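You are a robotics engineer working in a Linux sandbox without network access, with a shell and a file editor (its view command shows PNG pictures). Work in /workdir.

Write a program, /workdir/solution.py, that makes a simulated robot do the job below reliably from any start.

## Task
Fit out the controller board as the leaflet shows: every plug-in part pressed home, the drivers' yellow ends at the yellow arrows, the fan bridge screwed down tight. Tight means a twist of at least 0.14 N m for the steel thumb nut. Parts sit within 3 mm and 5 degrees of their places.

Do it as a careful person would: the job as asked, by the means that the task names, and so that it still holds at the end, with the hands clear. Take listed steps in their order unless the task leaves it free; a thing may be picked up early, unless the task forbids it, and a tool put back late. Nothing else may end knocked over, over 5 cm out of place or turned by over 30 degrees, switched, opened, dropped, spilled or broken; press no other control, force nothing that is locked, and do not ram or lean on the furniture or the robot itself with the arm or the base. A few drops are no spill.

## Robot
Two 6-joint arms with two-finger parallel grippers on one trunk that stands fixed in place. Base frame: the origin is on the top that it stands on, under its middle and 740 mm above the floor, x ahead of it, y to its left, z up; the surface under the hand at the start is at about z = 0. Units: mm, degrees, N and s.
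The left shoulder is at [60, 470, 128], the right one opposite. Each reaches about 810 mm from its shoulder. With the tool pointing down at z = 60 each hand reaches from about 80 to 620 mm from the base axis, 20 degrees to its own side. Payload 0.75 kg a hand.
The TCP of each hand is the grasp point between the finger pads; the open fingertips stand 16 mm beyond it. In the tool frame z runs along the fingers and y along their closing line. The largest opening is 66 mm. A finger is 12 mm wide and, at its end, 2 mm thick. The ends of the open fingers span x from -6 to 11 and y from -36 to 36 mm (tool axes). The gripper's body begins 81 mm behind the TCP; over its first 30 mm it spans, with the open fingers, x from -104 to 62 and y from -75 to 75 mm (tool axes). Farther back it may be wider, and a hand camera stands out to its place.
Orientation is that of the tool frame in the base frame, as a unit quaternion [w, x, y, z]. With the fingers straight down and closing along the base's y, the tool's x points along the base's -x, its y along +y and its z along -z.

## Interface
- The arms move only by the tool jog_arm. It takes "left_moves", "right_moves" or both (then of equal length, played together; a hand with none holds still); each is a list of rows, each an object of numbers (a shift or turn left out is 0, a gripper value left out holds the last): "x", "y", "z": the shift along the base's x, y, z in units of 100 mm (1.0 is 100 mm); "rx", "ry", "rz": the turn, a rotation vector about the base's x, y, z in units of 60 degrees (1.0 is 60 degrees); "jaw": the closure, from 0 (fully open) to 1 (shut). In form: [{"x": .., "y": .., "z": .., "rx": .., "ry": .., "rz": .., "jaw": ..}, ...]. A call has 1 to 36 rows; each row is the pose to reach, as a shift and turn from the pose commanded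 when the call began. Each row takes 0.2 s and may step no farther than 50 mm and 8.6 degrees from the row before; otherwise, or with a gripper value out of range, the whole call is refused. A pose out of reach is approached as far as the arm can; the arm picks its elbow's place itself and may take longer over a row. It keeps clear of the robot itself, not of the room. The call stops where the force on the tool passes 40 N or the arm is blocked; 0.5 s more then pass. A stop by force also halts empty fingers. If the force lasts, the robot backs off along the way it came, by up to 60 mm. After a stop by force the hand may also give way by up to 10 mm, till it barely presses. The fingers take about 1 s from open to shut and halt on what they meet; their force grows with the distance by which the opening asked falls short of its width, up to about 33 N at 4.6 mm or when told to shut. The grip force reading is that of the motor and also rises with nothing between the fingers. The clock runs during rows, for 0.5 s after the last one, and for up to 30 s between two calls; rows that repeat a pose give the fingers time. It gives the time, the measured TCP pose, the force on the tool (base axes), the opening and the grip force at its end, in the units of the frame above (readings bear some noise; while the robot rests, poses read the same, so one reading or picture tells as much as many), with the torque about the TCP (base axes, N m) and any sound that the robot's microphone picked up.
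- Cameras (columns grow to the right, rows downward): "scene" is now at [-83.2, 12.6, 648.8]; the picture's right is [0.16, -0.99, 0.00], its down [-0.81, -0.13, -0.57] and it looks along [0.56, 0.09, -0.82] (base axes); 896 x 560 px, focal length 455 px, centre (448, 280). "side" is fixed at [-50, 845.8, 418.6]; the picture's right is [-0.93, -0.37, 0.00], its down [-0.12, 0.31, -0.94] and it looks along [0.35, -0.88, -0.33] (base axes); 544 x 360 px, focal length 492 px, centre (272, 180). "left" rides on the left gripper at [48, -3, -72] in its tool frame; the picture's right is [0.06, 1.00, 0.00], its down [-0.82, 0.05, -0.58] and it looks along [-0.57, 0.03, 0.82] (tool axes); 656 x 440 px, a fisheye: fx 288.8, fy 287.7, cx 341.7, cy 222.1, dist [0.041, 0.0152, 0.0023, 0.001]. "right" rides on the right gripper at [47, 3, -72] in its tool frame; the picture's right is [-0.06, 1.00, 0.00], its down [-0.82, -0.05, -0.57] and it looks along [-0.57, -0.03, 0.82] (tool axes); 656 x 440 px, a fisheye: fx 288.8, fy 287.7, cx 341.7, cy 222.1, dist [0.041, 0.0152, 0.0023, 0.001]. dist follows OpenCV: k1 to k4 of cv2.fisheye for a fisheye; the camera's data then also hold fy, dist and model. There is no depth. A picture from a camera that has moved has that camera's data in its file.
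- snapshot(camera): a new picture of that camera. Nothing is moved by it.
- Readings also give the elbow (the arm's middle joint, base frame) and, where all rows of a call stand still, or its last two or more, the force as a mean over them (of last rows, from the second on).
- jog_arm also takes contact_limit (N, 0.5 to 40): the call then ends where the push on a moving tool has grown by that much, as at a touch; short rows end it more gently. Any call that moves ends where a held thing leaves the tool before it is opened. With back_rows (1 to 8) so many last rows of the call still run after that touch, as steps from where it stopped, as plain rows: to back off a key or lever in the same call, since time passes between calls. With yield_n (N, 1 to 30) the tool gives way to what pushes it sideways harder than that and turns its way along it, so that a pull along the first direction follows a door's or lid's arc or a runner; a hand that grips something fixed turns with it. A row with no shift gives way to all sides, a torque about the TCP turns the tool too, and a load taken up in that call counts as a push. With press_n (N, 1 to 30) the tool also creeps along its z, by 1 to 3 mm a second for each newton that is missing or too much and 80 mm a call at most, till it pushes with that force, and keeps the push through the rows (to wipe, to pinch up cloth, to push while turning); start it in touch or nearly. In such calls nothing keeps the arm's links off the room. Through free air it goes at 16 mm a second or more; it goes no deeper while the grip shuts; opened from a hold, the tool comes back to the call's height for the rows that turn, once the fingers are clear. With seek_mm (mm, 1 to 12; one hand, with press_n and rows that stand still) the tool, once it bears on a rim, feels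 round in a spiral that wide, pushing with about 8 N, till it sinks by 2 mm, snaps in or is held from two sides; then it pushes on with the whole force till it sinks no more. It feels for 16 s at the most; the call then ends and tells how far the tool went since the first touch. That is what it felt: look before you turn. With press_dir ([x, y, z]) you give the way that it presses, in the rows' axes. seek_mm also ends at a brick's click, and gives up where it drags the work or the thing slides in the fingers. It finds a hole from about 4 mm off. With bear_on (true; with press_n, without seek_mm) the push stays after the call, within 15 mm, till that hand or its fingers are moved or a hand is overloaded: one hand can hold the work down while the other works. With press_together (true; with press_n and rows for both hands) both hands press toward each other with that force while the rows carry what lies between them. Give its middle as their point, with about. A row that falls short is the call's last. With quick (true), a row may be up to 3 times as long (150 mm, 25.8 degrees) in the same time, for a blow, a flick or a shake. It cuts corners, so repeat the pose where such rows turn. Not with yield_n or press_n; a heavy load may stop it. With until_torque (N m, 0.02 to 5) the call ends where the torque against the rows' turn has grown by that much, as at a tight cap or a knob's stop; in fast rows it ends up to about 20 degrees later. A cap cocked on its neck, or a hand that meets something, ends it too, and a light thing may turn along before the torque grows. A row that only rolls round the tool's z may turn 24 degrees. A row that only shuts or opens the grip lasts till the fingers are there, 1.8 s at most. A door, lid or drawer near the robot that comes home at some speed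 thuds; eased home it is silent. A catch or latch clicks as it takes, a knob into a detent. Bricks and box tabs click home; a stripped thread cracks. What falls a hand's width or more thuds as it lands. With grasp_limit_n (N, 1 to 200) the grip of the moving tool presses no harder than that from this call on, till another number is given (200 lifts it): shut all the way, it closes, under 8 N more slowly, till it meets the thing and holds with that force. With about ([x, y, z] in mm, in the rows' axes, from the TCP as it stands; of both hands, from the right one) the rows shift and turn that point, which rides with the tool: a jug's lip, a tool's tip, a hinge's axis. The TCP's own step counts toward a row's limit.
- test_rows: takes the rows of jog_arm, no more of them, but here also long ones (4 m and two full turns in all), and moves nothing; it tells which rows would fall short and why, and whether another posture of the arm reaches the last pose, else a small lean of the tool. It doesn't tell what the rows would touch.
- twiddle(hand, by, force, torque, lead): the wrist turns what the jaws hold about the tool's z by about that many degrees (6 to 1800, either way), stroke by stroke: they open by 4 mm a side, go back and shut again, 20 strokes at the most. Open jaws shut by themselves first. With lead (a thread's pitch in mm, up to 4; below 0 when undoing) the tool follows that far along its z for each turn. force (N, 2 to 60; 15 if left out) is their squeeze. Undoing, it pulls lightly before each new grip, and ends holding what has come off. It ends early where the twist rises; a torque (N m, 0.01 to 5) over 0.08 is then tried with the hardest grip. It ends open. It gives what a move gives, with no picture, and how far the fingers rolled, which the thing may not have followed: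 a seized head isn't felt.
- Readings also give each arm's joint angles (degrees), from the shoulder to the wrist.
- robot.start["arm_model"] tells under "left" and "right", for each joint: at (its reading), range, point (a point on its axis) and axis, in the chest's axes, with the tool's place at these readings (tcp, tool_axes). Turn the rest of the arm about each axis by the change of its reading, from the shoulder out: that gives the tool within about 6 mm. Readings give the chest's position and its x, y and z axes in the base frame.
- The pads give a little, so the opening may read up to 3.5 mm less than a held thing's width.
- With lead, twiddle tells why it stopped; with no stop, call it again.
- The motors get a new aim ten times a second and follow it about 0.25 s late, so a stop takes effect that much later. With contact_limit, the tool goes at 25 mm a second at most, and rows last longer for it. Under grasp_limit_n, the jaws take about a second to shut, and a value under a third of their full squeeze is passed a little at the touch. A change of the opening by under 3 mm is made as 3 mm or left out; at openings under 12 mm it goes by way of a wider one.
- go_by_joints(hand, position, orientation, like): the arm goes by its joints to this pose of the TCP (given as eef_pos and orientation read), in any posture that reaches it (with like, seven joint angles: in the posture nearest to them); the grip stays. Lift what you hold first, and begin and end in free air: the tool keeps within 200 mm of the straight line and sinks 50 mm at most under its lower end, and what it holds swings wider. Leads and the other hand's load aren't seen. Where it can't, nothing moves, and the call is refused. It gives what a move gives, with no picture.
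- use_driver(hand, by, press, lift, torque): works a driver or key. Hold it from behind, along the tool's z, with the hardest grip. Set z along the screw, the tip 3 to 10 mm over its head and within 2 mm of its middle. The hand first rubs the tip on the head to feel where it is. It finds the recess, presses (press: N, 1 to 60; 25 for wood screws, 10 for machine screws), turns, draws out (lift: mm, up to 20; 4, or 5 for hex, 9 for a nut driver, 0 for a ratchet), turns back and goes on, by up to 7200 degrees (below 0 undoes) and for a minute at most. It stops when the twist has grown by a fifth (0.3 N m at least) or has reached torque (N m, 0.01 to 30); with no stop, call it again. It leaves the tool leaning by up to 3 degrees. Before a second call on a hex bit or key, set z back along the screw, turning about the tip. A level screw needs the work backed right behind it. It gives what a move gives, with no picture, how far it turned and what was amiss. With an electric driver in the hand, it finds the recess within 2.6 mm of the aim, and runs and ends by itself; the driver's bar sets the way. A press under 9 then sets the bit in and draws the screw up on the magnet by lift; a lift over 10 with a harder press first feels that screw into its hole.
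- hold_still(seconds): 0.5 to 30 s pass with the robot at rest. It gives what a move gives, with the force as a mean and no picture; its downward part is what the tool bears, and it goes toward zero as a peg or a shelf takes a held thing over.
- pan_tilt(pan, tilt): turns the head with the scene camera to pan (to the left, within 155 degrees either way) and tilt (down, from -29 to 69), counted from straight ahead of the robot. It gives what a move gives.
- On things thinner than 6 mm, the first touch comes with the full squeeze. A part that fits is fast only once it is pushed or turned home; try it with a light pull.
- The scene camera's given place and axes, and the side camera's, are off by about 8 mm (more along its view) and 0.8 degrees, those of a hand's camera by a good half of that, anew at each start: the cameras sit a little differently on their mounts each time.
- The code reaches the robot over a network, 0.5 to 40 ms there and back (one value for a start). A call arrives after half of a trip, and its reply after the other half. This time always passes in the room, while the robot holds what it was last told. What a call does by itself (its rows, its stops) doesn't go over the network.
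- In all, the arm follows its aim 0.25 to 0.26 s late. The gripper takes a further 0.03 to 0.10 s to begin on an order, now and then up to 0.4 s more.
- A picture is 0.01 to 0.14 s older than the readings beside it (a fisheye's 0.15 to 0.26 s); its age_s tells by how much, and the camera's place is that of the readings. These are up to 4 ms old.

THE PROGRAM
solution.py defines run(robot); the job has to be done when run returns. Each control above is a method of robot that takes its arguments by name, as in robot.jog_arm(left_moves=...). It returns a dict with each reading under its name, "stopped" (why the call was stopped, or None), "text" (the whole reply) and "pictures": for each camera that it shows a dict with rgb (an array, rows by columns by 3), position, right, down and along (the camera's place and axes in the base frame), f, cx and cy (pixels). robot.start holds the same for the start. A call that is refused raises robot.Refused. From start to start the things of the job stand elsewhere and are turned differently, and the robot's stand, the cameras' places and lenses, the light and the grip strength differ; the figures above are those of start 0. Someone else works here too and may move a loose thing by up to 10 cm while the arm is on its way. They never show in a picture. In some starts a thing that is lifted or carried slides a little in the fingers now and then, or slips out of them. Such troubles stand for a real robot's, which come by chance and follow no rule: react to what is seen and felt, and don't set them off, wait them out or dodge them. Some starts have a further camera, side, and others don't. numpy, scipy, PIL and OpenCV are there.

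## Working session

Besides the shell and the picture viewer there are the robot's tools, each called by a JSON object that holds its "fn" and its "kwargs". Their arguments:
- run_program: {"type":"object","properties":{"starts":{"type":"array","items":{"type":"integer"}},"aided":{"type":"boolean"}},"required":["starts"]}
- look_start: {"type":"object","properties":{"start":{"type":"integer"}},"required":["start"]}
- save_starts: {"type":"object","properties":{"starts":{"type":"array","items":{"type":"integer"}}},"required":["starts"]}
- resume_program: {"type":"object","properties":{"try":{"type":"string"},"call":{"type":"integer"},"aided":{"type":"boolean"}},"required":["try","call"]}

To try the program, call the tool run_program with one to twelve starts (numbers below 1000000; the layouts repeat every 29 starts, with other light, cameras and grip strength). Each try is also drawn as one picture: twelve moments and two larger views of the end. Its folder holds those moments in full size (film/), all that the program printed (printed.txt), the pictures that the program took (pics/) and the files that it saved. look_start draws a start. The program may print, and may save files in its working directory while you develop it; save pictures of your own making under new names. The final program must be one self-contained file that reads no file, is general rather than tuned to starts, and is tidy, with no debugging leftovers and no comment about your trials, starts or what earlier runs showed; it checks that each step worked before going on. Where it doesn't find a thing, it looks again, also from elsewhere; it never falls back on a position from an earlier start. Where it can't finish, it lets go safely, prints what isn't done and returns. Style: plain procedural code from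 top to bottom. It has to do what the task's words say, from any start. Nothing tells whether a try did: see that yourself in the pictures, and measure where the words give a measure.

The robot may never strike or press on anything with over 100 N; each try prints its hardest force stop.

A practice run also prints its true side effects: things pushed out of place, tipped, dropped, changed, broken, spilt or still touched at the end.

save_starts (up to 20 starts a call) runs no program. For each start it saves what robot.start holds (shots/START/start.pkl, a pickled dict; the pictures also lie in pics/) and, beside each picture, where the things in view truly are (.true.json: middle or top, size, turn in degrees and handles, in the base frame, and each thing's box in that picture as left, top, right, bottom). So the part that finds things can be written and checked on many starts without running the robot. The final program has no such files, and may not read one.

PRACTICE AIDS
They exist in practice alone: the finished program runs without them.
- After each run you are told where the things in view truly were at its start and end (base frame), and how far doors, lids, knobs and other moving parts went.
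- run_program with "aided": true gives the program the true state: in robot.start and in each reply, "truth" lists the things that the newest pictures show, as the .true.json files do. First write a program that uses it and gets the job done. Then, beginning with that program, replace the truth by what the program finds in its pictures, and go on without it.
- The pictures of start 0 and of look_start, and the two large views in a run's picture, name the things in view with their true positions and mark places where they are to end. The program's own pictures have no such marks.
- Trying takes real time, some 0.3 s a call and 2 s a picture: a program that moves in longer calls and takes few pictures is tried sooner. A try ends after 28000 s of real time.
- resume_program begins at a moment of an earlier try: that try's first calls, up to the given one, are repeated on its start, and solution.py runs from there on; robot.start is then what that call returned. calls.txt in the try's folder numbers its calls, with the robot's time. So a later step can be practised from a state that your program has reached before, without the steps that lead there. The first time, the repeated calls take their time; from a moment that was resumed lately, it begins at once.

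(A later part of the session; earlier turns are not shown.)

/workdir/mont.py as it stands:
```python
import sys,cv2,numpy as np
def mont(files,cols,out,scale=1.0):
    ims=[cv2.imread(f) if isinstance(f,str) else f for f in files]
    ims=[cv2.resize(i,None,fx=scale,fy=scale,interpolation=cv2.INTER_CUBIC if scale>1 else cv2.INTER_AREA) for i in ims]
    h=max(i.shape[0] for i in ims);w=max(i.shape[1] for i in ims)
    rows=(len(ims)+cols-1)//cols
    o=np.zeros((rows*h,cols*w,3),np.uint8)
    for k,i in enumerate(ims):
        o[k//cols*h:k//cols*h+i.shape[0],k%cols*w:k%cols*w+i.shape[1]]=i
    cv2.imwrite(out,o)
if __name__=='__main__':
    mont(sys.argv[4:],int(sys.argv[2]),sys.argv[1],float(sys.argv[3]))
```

```bash
cd /workdir; ls -R runs/004_start2; cat runs/004_start2/calls.txt | cut -c1-250; grep -v "^right_\|^chest\|^head\|name" runs/004_start2/printed.txt | cut -c1-400 | head -150
```

```text
runs/004_start2:
calls.txt
film
film.png
pics
printed.txt
solution.py

runs/004_start2/film:
00_0s.png
01_0s.png
02_6s.png
03_6s.png
04_11s.png
05_11s.png
06_16s.png
07_16s.png
08_16s.png
09_16s.png
10_16s.png
11_16s.png

runs/004_start2/pics:
000_left.json
000_left.png
000_right.json
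000_right.png
000_scene.json
000_scene.png
000_side.json
000_side.png
002_left.json
002_left.png
004_left.json
004_left.png
007_left.json
007_left.png
009_left.json
009_left.png
011_left.json
011_left.png
014_left.json
014_left.png
016_left.json
016_left.png
018_left.json
018_left.png
021_scene.json
021_scene.png
1 2.5 s jog_arm
2 2.6 s snapshot
3 4.5 s jog_arm
4 4.5 s snapshot
5 5.8 s jog_arm
6 5.9 s snapshot
7 7.8 s jog_arm
8 7.8 s snapshot
9 9.1 s jog_arm
10 9.2 s snapshot
11 11.1 s jog_arm
12 11.1 s snapshot
13 13.0 s jog_arm
14 13.0 s snapshot
15 15.0 s jog_arm
16 15.0 s snapshot
17 16.2 s pan_tilt
18 16.3 s snapshot
/workdir/runs/004_start2 ['Refused', '__class__', '__delattr__', '__dict__', '__dir__', '__doc__', '__eq__', '__firstlineno__', '__format__', '__ge__', '__getattr__', '__getattribute__', '__getstate__', '__gt__', '__hash__', '__init__', '__init_subclass__', '__le__', '__lt__', '__module__', '__ne__', '__new__', '__reduce__', '__reduce_ex__', '__repr__', '__setattr__', '__sizeof__', '__static_attri
dict_keys(['stopped', 'text', 't', 'left_eef_pos', 'left_orientation', 'left_contact_force', 'left_torque', 'left_finger_gap', 'left_gripper_force', 'left_joint angles', 'left_elbow', 'right_eef_pos', 'right_orientation', 'right_contact_force', 'right_torque', 'right_finger_gap', 'right_gripper_force', 'right_joint angles', 'right_elbow', 'chest position', 'chest axes', 'head pan, tilt', 'truth', 
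wall 1.3723454475402832 [] <class 'dict'>
t: 2.5
left_eef_pos: [347.9, 172.0, 257.5]
left_orientation: [0.001, -0.001, 1.0, 0.004]
left_contact_force: [-3.8, 4.2, -2.8]
left_torque: [0.08, 0.07, 0.01]
left_finger_gap: 66.0
left_gripper_force: 0.1
left_joint angles: [46.1, 11.7, 0.0, 69.2, -0.3, 99.4, 46.1]
left_elbow: [142.1, 384.1, 410.1]
left joints allow a turn about the tool's z of: [220.0, -120.0]
err [-2.1  2.  -2.5] [ 0.45836349 -0.11459087  0.11459087]
snap left 0.8810527324676514 dict_keys(['stopped', 'text', 'taken', 'truth', 'pictures'])
taken
wall 1.054356336593628 [] <class 'dict'>
t: 4.5
left_eef_pos: [400.1, 169.8, 185.4]
left_orientation: [0.29, 0.004, 0.957, 0.015]
left_contact_force: [4.4, -5.2, 0.7]
left_torque: [0.1, 0.07, 0.09]
left_finger_gap: 66.0
left_gripper_force: 0.1
left_joint angles: [53.1, 5.9, 0.0, 97.5, -31.9, 60.3, 64.7]
left_elbow: [113.9, 397.9, 419.9]
left joints allow a turn about the tool's z of: [240.0, -110.0]
err [  0.1  -0.2 -14.6] [1.77709177 1.28309939 0.07972084]
snap left 0.7851467132568359 dict_keys(['stopped', 'text', 'taken', 'truth', 'pictures'])
taken
wall 0.6875331401824951 [] <class 'dict'>
t: 5.8
left_eef_pos: [437.9, 170.2, 150.4]
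left_orientation: [0.304, 0.0, 0.953, -0.001]
left_contact_force: [0.4, -0.2, 3.1]
left_torque: [0.09, 0.08, 0.09]
left_finger_gap: 66.0
left_gripper_force: 0.0
left_joint angles: [48.8, 10.7, 0.0, 98.4, -33.9, 51.0, 65.8]
left_elbow: [135.0, 384.0, 412.0]
left joints allow a turn about the tool's z of: [240.0, -110.0]
err [-2.1  0.2  0.4] [-0.10925394 -0.38460166 -0.03444764]
snap left 0.7907247543334961 dict_keys(['stopped', 'text', 'taken', 'truth', 'pictures'])
taken
wall 1.1407573223114014 [] <class 'dict'>
t: 7.8
left_eef_pos: [326.9, 172.3, 137.8]
left_orientation: [-0.005, 0.0, 1.0, 0.012]
left_contact_force: [-0.9, -0.1, -1.8]
left_torque: [-0.09, -0.11, 0.05]
left_finger_gap: 66.0
left_gripper_force: 0.1
left_joint angles: [48.3, 10.7, 0.0, 93.6, -0.5, 77.2, 48.3]
left_elbow: [136.1, 384.9, 412.0]
left joints allow a turn about the tool's z of: [220.0, -120.0]
err [ -3.1   2.3 -12.2] [1.37502125 0.57292552 0.        ]
snap left 0.722428560256958 dict_keys(['stopped', 'text', 'taken', 'truth', 'pictures'])
taken
wall 0.6890444755554199 [] <class 'dict'>
t: 9.1
left_eef_pos: [328.9, 170.7, 92.8]
left_orientation: [0.005, 0.001, 1.0, 0.0]
left_contact_force: [-1.1, -0.1, 2.9]
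left_torque: [0.11, 0.06, 0.01]
left_finger_gap: 66.0
left_gripper_force: 0.2
left_joint angles: [48.3, 12.7, 0.0, 99.9, -0.5, 67.0, 48.3]
left_elbow: [142.0, 377.2, 407.8]
left joints allow a turn about the tool's z of: [220.0, -120.0]
err [-1.1  0.7  2.8] [ 0.         -0.57295283 -0.11459057]
snap left 0.6886301040649414 dict_keys(['stopped', 'text', 'taken', 'truth', 'pictures'])
taken
wall 1.036644697189331 [] <class 'dict'>
t: 11.1
left_eef_pos: [328.7, 170.6, 90.4]
left_orientation: [0.004, 0.001, 1.0, 0.001]
left_contact_force: [0.1, 0.8, 1.2]
left_mean force: [0.45, -0.27, 1.84]
left_torque: [0.13, 0.07, 0.0]
left_finger_gap: 0.0
left_gripper_force: 26.0
left_joint angles: [48.3, 13.0, 0.0, 100.0, -0.5, 66.9, 48.3]
left_elbow: [142.8, 376.1, 407.1]
left joints allow a turn about the tool's z of: [220.0, -120.0]
err [-1.3  0.6  0.4] [ 0.11459087 -0.45836349 -0.11459087]
snap left 0.7827179431915283 dict_keys(['stopped', 'text', 'taken', 'truth', 'pictures'])
taken
wall 1.0364549160003662 [] <class 'dict'>
t: 13.0
left_eef_pos: [277.9, 172.0, 89.1]
left_orientation: [-0.296, 0.0, 0.955, 0.004]
left_contact_force: [-4.4, 3.6, -0.4]
left_torque: [-0.07, -0.18, 0.01]
left_finger_gap: 66.0
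left_gripper_force: 0.0
left_joint angles: [42.1, 23.4, 0.0, 91.4, 22.1, 92.3, 37.6]
left_elbow: [189.1, 353.0, 380.1]
left joints allow a turn about the tool's z of: [210.0, -130.0]
err [-2.1  2.  -0.9] [ 0.43722954 -0.55859827 -0.13785794]
snap left 0.7178409099578857 dict_keys(['stopped', 'text', 'taken', 'truth', 'pictures'])
taken
wall 1.0502755641937256 [] <class 'dict'>
t: 15.0
left_eef_pos: [287.0, 344.9, 76.4]
left_orientation: [-0.009, 0.0, 1.0, 0.003]
left_contact_force: [4.5, -4.1, -1.2]
left_torque: [0.04, 0.16, 0.04]
left_finger_gap: 66.0
left_gripper_force: 0.0
left_joint angles: [28.7, -9.8, 0.0, 131.5, 0.3, 59.4, 28.5]
left_elbow: [67.0, 466.2, 434.0]
left joints allow a turn about the tool's z of: [200.0, -140.0]
err [-3.  -0.1 -3.6] [0.34376436 1.03129309 0.        ]
snap left 0.710207462310791 dict_keys(['stopped', 'text', 'taken', 'truth', 'pictures'])
taken
t: 16.2
left_eef_pos: [286.9, 345.4, 76.7]
left_orientation: [-0.008, 0.0, 1.0, 0.003]
left_contact_force: [3.9, -2.5, -1.1]
left_torque: [0.01, 0.02, 0.01]
left_finger_gap: 66.0
left_gripper_force: 0.0
left_joint angles: [28.7, -10.0, 0.0, 131.6, 0.2, 59.3, 28.5]
left_elbow: [66.2, 467.1, 433.9]
snap scene 0.6796257495880127 dict_keys(['stopped', 'text', 'taken', 'truth', 'pictures'])
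taken
```

View /workdir/runs/004_start2/film.png

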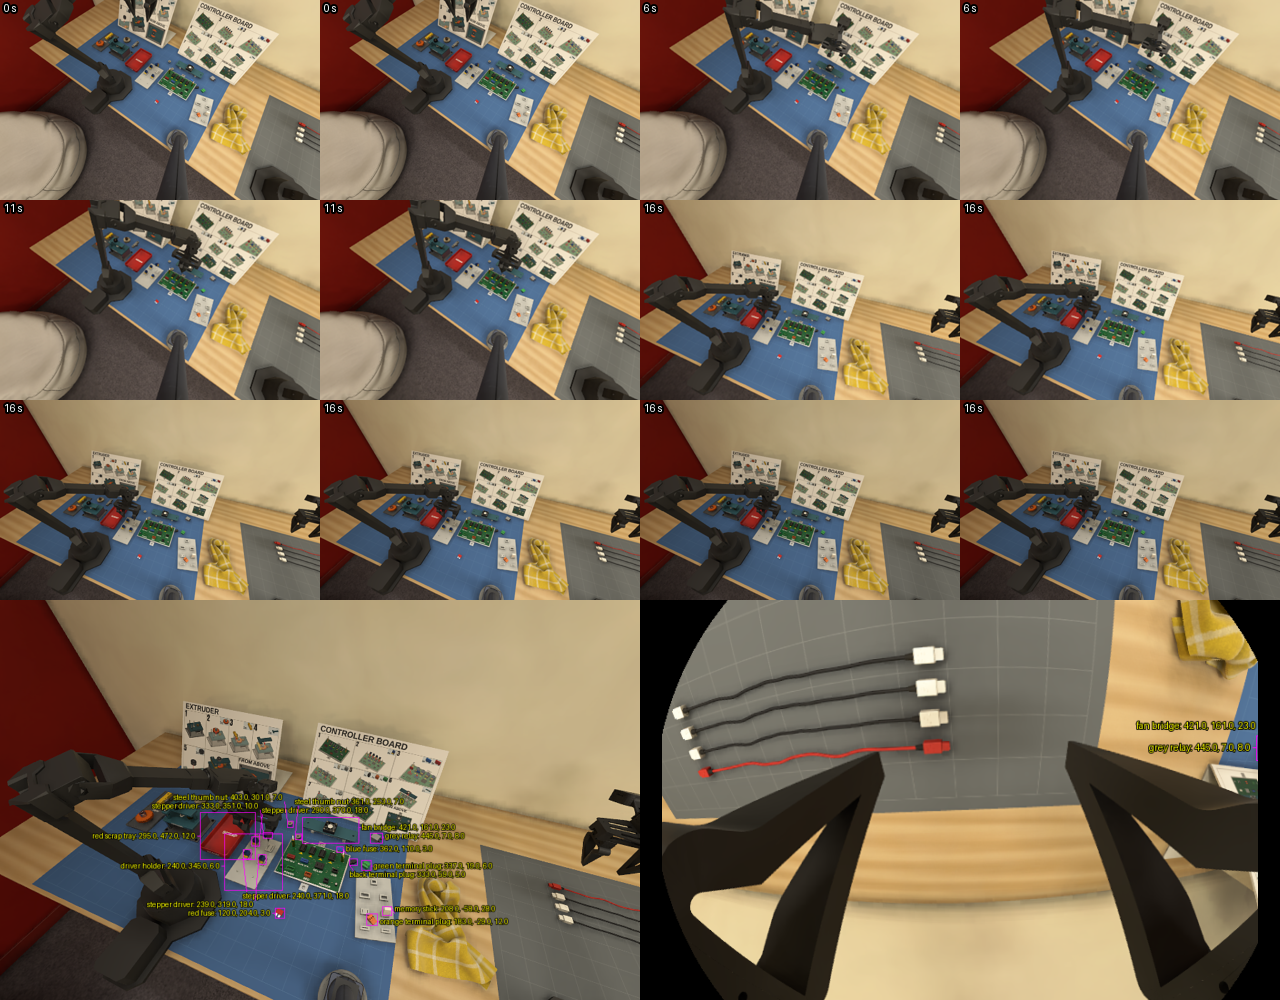

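```bash
cd /workdir; P=runs/004_start2/pics; python3 mont.py v/m1.png 2 1.5 $P/004_left.png $P/007_left.png $P/009_left.png $P/011_left.png;  python3 mont.py v/m2.png 2 1.5 $P/014_left.png $P/016_left.png $P/018_left.png $P/002_left.png
```

```text
(no output)
```

View /workdir/v/m1.png

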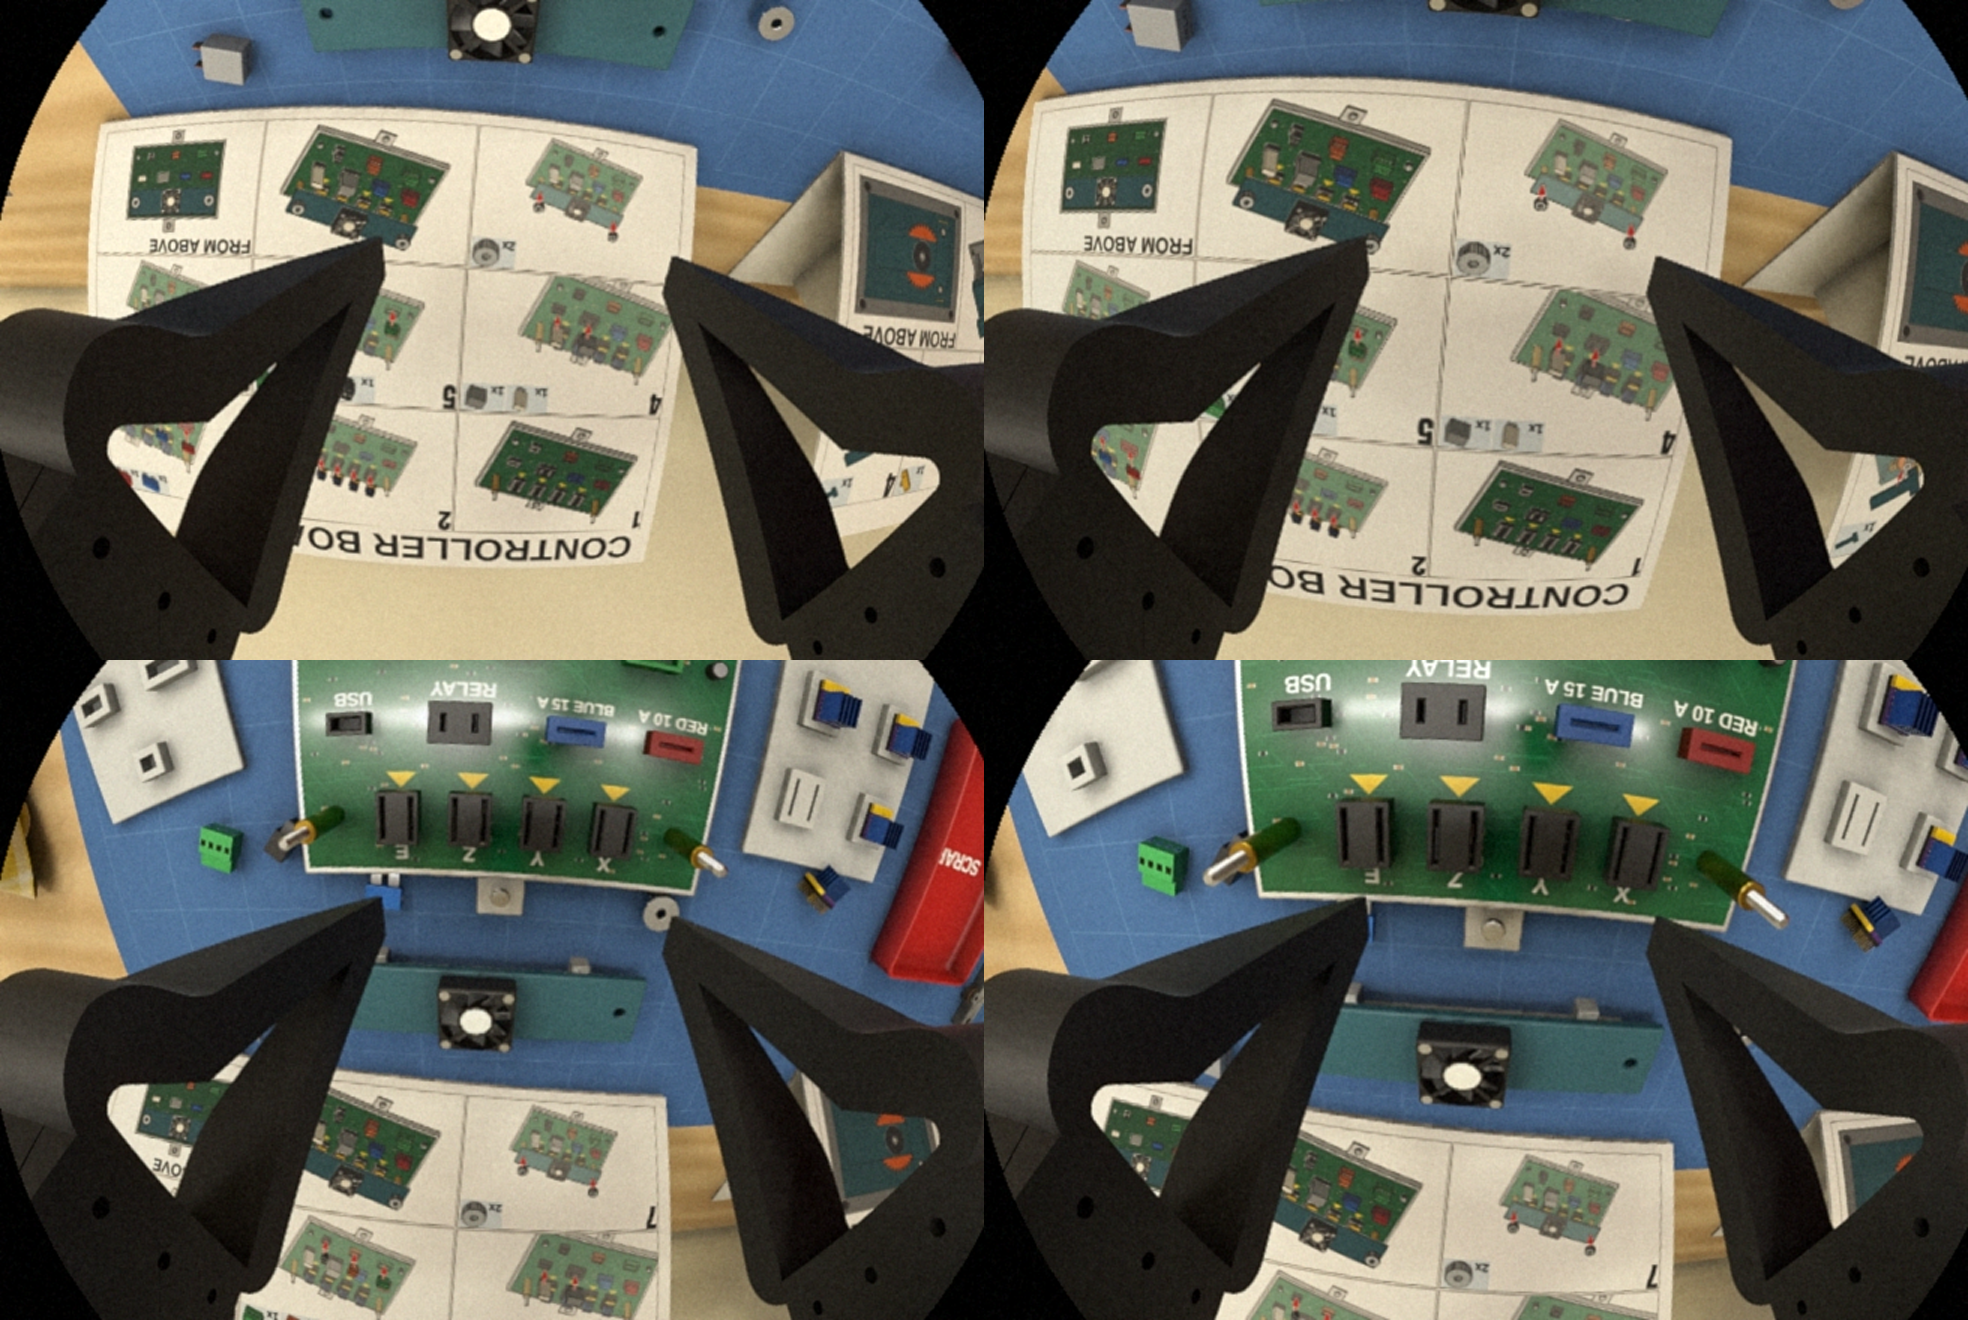

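View /workdir/v/m2.png

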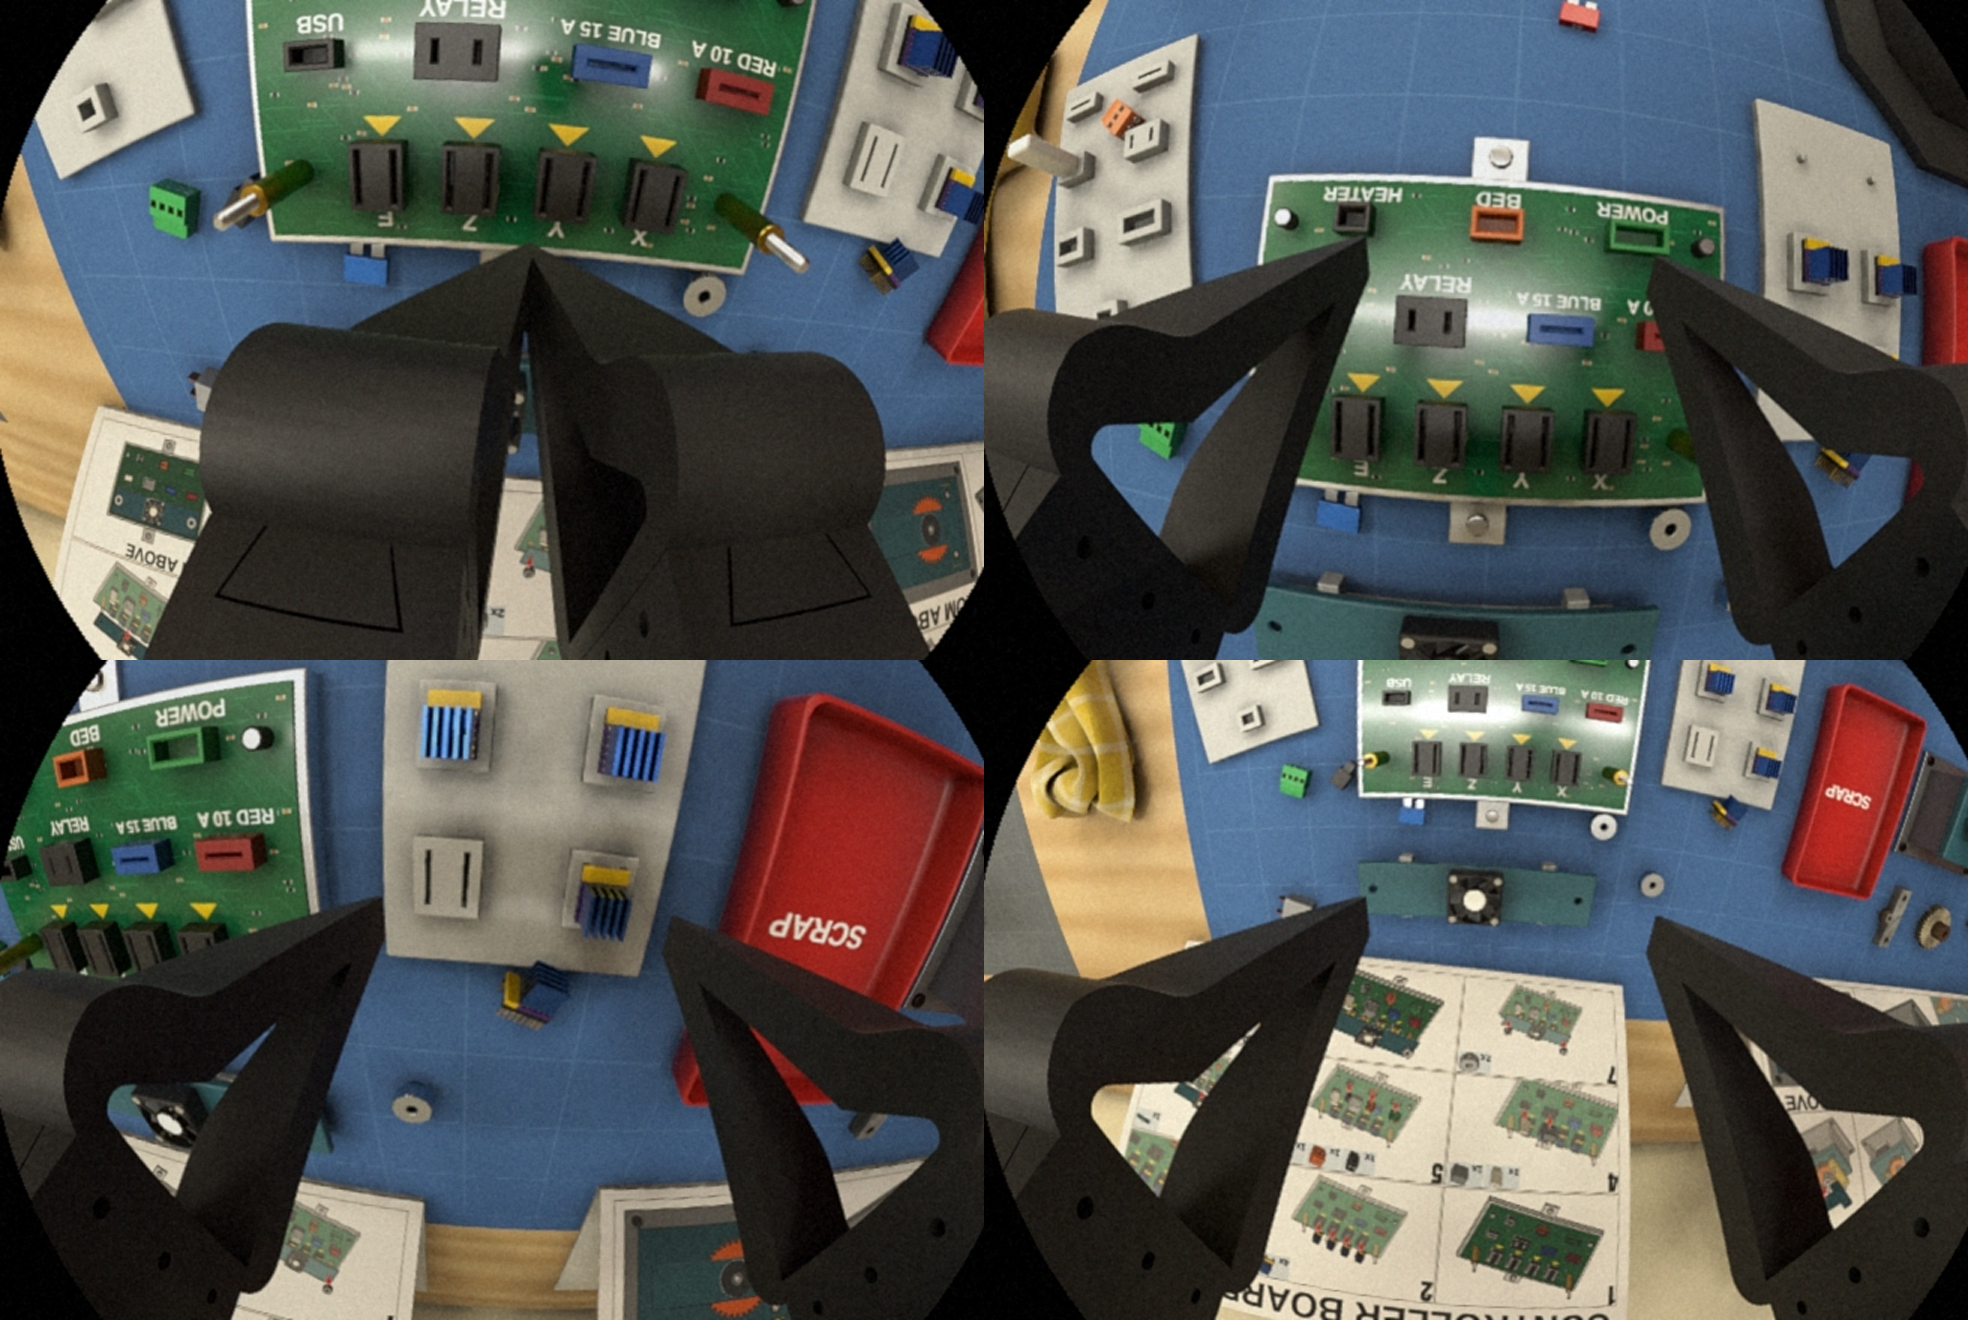

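```bash
cd /workdir; mkdir -p data
cat > xlib.py <<'E'
import numpy as np, time, pickle, os, cv2
from scipy.spatial.transform import Rotation as Rot
np.set_printoptions(precision=2,suppress=True,linewidth=200)
def se3(R=np.eye(3),p=(0,0,0)):
    T=np.eye(4);T[:3,:3]=R;T[:3,3]=p;return T
def rot(v): return cv2.Rodrigues(np.asarray(v,float))[0]
def rvec(R): return Rot.from_matrix(R[:3,:3]).as_rotvec()
def rx(a): return rot([np.radians(a),0,0])
def ry(a): return rot([0,np.radians(a),0])
def rz(a): return rot([0,0,np.radians(a)])
inv=np.linalg.inv
DOWN=np.diag([-1.,1,-1])
def ori(yaw=0,pitch=0,roll=0): return rz(yaw)@ry(-pitch)@rx(roll)@DOWN
J6=[0,1,3,4,5,6]
def pose_of(r,h):
    w,x,y,z=r[h+'_orientation']; return se3(Rot.from_quat([x,y,z,w]).as_matrix(),r[h+'_eef_pos'])
def q_of(r,h): return np.array(r[h+'_joint angles'])[J6]
class Kin:
    def __init__(s,start,h):
        m=start['arm_model'][h]; c=np.array(start['chest position']); A=np.array(start['chest axes']).T
        s.at=np.array(m['at'])[J6]; s.rng=np.array(m['range'])[J6]
        s.pt=np.array(m['point'])[J6]@A.T+c; s.ax=np.array(m['axis'])[J6]@A.T
        s.ax/=np.linalg.norm(s.ax,axis=1)[:,None]
        s.T0=se3(Rot.from_matrix(A@np.array(m['tool_axes']).T).as_matrix(),A@m['tcp']+c)
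    def fk(s,q,full=False):
        T=np.eye(4);P=[];W=[]
        for j in range(6):
            P.append(T[:3,:3]@s.pt[j]+T[:3,3]);W.append(T[:3,:3]@s.ax[j])
            R=rot(s.ax[j]*np.radians(q[j]-s.at[j])); T=T@se3(R,s.pt[j]-R@s.pt[j])
        T=T@s.T0
        return (T,np.array(P),np.array(W)) if full else T
    def jac(s,q):
        T,P,W=s.fk(q,True)
        return T,np.vstack([np.cross(W,T[:3,3]-P).T,W.T*100])*np.pi/180
    def ik(s,T,q):
        q=np.array(q,float)
        for i in range(60):
            C,J=s.jac(q); e=np.r_[T[:3,3]-C[:3,3],100*rvec(T[:3,:3]@C[:3,:3].T)]
            if np.abs(e).max()<1e-3: break
            d=np.linalg.solve(J.T@J+1e-4*np.eye(6),J.T@e); q+=d*min(1,15/np.abs(d).max())
        return q,np.abs(e).max()
class Bot:
    def __init__(s,robot,name):
        s.robot=robot;s.r=robot.start;s.name=name
        s.kin={h:Kin(robot.start,h) for h in('left','right')}
        s.cmd={h:pose_of(s.r,h) for h in('left','right')}
        s.log=[('start',None,robot.start,None)]
    def rec(s,kind,args,r):
        s.log.append((kind,args,r,{h:s.cmd[h].copy() for h in s.cmd}))
        if 't' in r: s.r=r
        if r.get('stopped'): print('STOPPED',r['stopped'])
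        return r
    def rows(s,h,Ts,jaw=None):
        out=[]
        for T in Ts:
            v=np.r_[(T[:3,3]-s.cmd[h][:3,3])/100,np.degrees(rvec(T[:3,:3]@s.cmd[h][:3,:3].T))/60]
            row=dict(zip(('x','y','z','rx','ry','rz'),map(float,v)))
            if jaw is not None: row['jaw']=jaw
            out.append(row)
        return out
    def play(s,h,Ts,jaw=None,**k):
        r=s.robot.jog_arm(**{h+'_moves':s.rows(h,Ts,jaw)},**k); s.cmd[h]=Ts[-1].copy()
        return s.rec('jog',(h,jaw,k),r)
    def line(s,A,B,step=30,ang=7):
        d=B[:3,3]-A[:3,3]; rv=rvec(B[:3,:3]@A[:3,:3].T)
        n=int(max(np.linalg.norm(d)/step,np.degrees(np.linalg.norm(rv))/ang))+1
        return [se3(rot(rv*k/n)@A[:3,:3],A[:3,3]+d*k/n) for k in range(1,n+1)]
    def go(s,h,T,jaw=None,hold=1,step=30,**k):
        Ts=s.line(s.cmd[h],T,step)+[T]*hold
        while Ts:
            r=s.play(h,Ts[:36],jaw,**k);Ts=Ts[36:]
        return r
    def snap(s,c):
        r=s.robot.snapshot(camera=c); r['readings']={k:v for k,v in s.r.items() if k not in('pictures','truth','arm_model')}
        return s.rec('snap',c,r)
    def wait(s,t): return s.rec('hold',t,s.robot.hold_still(seconds=t))
    def save(s): pickle.dump(s.log,open(f'/workdir/data/{s.name}.pkl','wb'))
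E
cat > solution.py <<'E'
import sys; sys.path.insert(0,'/workdir')
from xlib import *
def run(robot):
    b=Bot(robot,'fric'); h='left'; K=b.kin[h]
    def rep(tag):
        r=b.r; q=q_of(r,h); qc,_=K.ik(b.cmd[h],q); P=pose_of(r,h); qp,_=K.ik(P,q)
        print('%-14s t=%.1f'%(tag,r['t']),'dq',qp-qc,'dp',P[:3,3]-b.cmd[h][:3,3],'F',r[h+'_contact_force'],'fk-read',K.fk(q)[:3,3]-P[:3,3])
    T0=se3(ori(),[330,170,100]); b.go(h,T0); rep('home')
    for i in range(3): b.wait(1.0); rep('wait')
    b.snap(h)
    q0,_=K.ik(T0,q_of(b.r,h))
    for j in range(6):
        e=np.eye(6)[j]
        for d in (3,0,-3,0):
            b.go(h,K.fk(q0+d*e),hold=0); rep(f'j{j} {d}')
            if d==0:
                b.wait(1.5); rep('  wait'); b.snap(h)
    for j in (0,1,2):
        e=np.eye(6)[j]
        for d in (0.1,0.2,0.3,0.4,0.6,0.8,1.0,1.2,1.1,1.0,0.8,0.6,0.4,0.2,0,-0.2,-0.4,0):
            b.go(h,K.fk(q0+d*e),hold=0); rep(f'j{j} {d}')
    b.save()
E
```

```text
(no output)
```

{"fn": "run_program", "kwargs": {"starts": [1]}}

```text
start 1: the program ran to its end; ended at 89 s after 107 calls; force stops 0; side effects: none; picture: runs/005_start1/film.png
truly, at the start (base frame, mm): fan bridge middle [422.0, 173.0, 23.0], turned 85.0 degrees; stepper driver middle [316.0, 340.0, 14.0], turned -158.0 degrees; stepper driver middle [97.0, 223.0, 12.0], turned 127.0 degrees; stepper driver middle [395.0, 363.0, 12.0], turned -7.0 degrees; stepper driver middle [344.0, 292.0, 12.0], turned -91.0 degrees; red fuse middle [423.0, 31.0, 3.0], turned -165.0 degrees; blue fuse middle [164.0, 169.0, 3.0], turned 81.0 degrees; grey relay middle [408.0, -65.0, 8.0], turned -76.0 degrees; memory stick middle [268.0, -34.0, 28.0], turned -90.0 degrees; green terminal plug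 middle [312.0, 56.0, 6.0], turned -74.0 degrees; orange terminal plug middle [244.0, 20.0, 12.0], turned -7.0 degrees; black terminal plug middle [368.0, 23.0, 11.0], turned -94.0 degrees; steel thumb nut middle [476.0, 336.0, 7.0], turned -36.0 degrees; steel thumb nut middle [277.0, 300.0, 13.0], turned 25.0 degrees; red scrap tray middle [295.0, 472.0, 12.0], turned -90.0 degrees; driver holder middle [290.0, 348.0, 6.0], turned -90.0 degrees
truly, at the end (base frame, mm): fan bridge middle [422.0, 173.0, 23.0], turned 85.0 degrees; stepper driver middle [316.0, 340.0, 14.0], turned -158.0 degrees; stepper driver middle [97.0, 223.0, 12.0], turned 127.0 degrees; stepper driver middle [395.0, 363.0, 12.0], turned -7.0 degrees; stepper driver middle [344.0, 292.0, 12.0], turned -91.0 degrees; red fuse middle [423.0, 31.0, 3.0], turned -165.0 degrees; blue fuse middle [164.0, 169.0, 3.0], turned 81.0 degrees; grey relay middle [408.0, -65.0, 8.0], turned -76.0 degrees; memory stick middle [268.0, -34.0, 28.0], turned -90.0 degrees; green terminal plug middle [312.0, 56.0, 6.0], turned -74.0 degrees; orange terminal plug middle [244.0, 20.0, 12.0], turned -7.0 degrees; black terminal plug middle [368.0, 23.0, 11.0], turned -94.0 degrees; steel thumb nut middle [476.0, 336.0, 7.0], turned -36.0 degrees; steel thumb nut middle [277.0, 300.0, 13.0], turned 25.0 degrees; bridge rest middle [416.0, 182.0, 6.0], turned -101.0 degrees; plug holder middle [290.0, -8.0, 8.0], turned -90.0 degrees
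8  0.54  0.36 -0.38  0.02  0.65] dp [-2.1  1.2 -5.5] F [1.8, -2.5, 0.3] fk-read [-0.34 -0.18 -0.09]
j2 0.1         t=76.3 dq [ 0.26  0.53  0.25 -0.38  0.04  0.63] dp [-1.64  0.9  -4.91] F [-0.5, -0.3, -1.5] fk-read [-0.44 -0.28 -0.19]
j2 0.2         t=77.0 dq [ 0.27  0.5   0.15 -0.38  0.06  0.64] dp [-1.38  0.5  -4.22] F [1.7, -0.9, 0.1] fk-read [-0.34 -0.28 -0.39]
j2 0.3         t=77.8 dq [ 0.27  0.51  0.06 -0.38  0.05  0.64] dp [-1.02  0.1  -3.84] F [2.6, -3.4, 1.0] fk-read [-0.34 -0.28 -0.29]
j2 0.4         t=78.5 dq [ 0.28  0.54  0.14 -0.37 -0.01  0.64] dp [-1.26  0.3  -4.45] F [2.5, -3.2, 1.0] fk-read [-0.24 -0.32 -0.16]
j2 0.6         t=79.4 dq [ 0.3   0.53  0.35 -0.44 -0.16  0.7 ] dp [-1.63  0.79 -5.39] F [1.7, -3.4, 0.0] fk-read [-0.12 -0.03 -0.17]
j2 0.8         t=80.1 dq [ 0.29  0.52  0.17 -0.44 -0.16  0.69] dp [-0.91  0.09 -4.42] F [3.4, -3.8, 0.3] fk-read [-0.08 -0.18  0.53]
j2 1.0         t=80.8 dq [ 0.25  0.53  0.31 -0.42 -0.19  0.63] dp [-1.18  0.78 -5.16] F [2.4, -2.8, 0.1] fk-read [-0.31 -0.29  0.32]
j2 1.2         t=81.6 dq [ 0.29  0.48  0.48 -0.49 -0.27  0.7 ] dp [-1.64  1.27 -5.61] F [3.0, -3.5, 0.1] fk-read [ 0.01 -0.62  0.3 ]
j2 1.1         t=82.3 dq [ 0.27  0.47  0.58 -0.49 -0.25  0.57] dp [-1.91  1.77 -5.98] F [-0.5, 0.4, -1.9] fk-read [-0.32 -0.45  0.21]
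j2 1.0         t=83.0 dq [ 0.27  0.46  0.67 -0.49 -0.23  0.57] dp [-2.28  2.18 -6.36] F [-0.3, 1.0, -1.8] fk-read [-0.32 -0.45  0.11]
j2 0.8         t=83.7 dq [ 0.22  0.46  0.66 -0.4   0.05  0.49] dp [-2.91  2.89 -6.32] F [-1.8, 2.0, -1.7] fk-read [-0.14 -0.66  0.07]
j2 0.6         t=84.5 dq [ 0.29  0.44  0.79 -0.58 -0.01  0.62] dp [-3.13  3.29 -6.79] F [0.1, 0.4, -0.2] fk-read [-0.03 -0.46  0.04]
j2 0.4         t=85.2 dq [ 0.3   0.44  0.89 -0.59 -0.08  0.64] dp [-3.36  3.5  -7.35] F [-1.4, 2.2, -1.7] fk-read [-0.17 -0.27  0.12]
j2 0.2         t=85.9 dq [ 0.26  0.41  0.84 -0.52 -0.05  0.57] dp [-3.18  3.4  -6.92] F [-2.6, 2.0, -1.7] fk-read [-0.2  -0.34  0.15]
j2 0           t=86.6 dq [ 0.29  0.44  0.87 -0.61  0.02  0.64] dp [-3.4  3.7 -7.3] F [-1.7, 1.6, -1.8] fk-read [-0.09 -0.03  0.03]
j2 -0.2        t=87.3 dq [ 0.29  0.44  0.71 -0.54  0.13  0.6 ] dp [-3.22  3.2  -6.58] F [-1.9, 2.8, -3.0] fk-read [ 0.1   0.04 -0.24]
j2 -0.4        t=88.1 dq [ 0.29  0.44  0.76 -0.72  0.14  0.67] dp [-2.93  3.79 -6.76] F [-1.2, 2.1, -1.6] fk-read [-0.17 -0.57 -0.08]
j2 0           t=88.8 dq [ 0.24  0.41  0.37 -0.47  0.05  0.52] dp [-1.7  1.7 -4.7] F [-0.1, -1.6, -0.1] fk-read [-0.22 -0.29 -0.19]
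```

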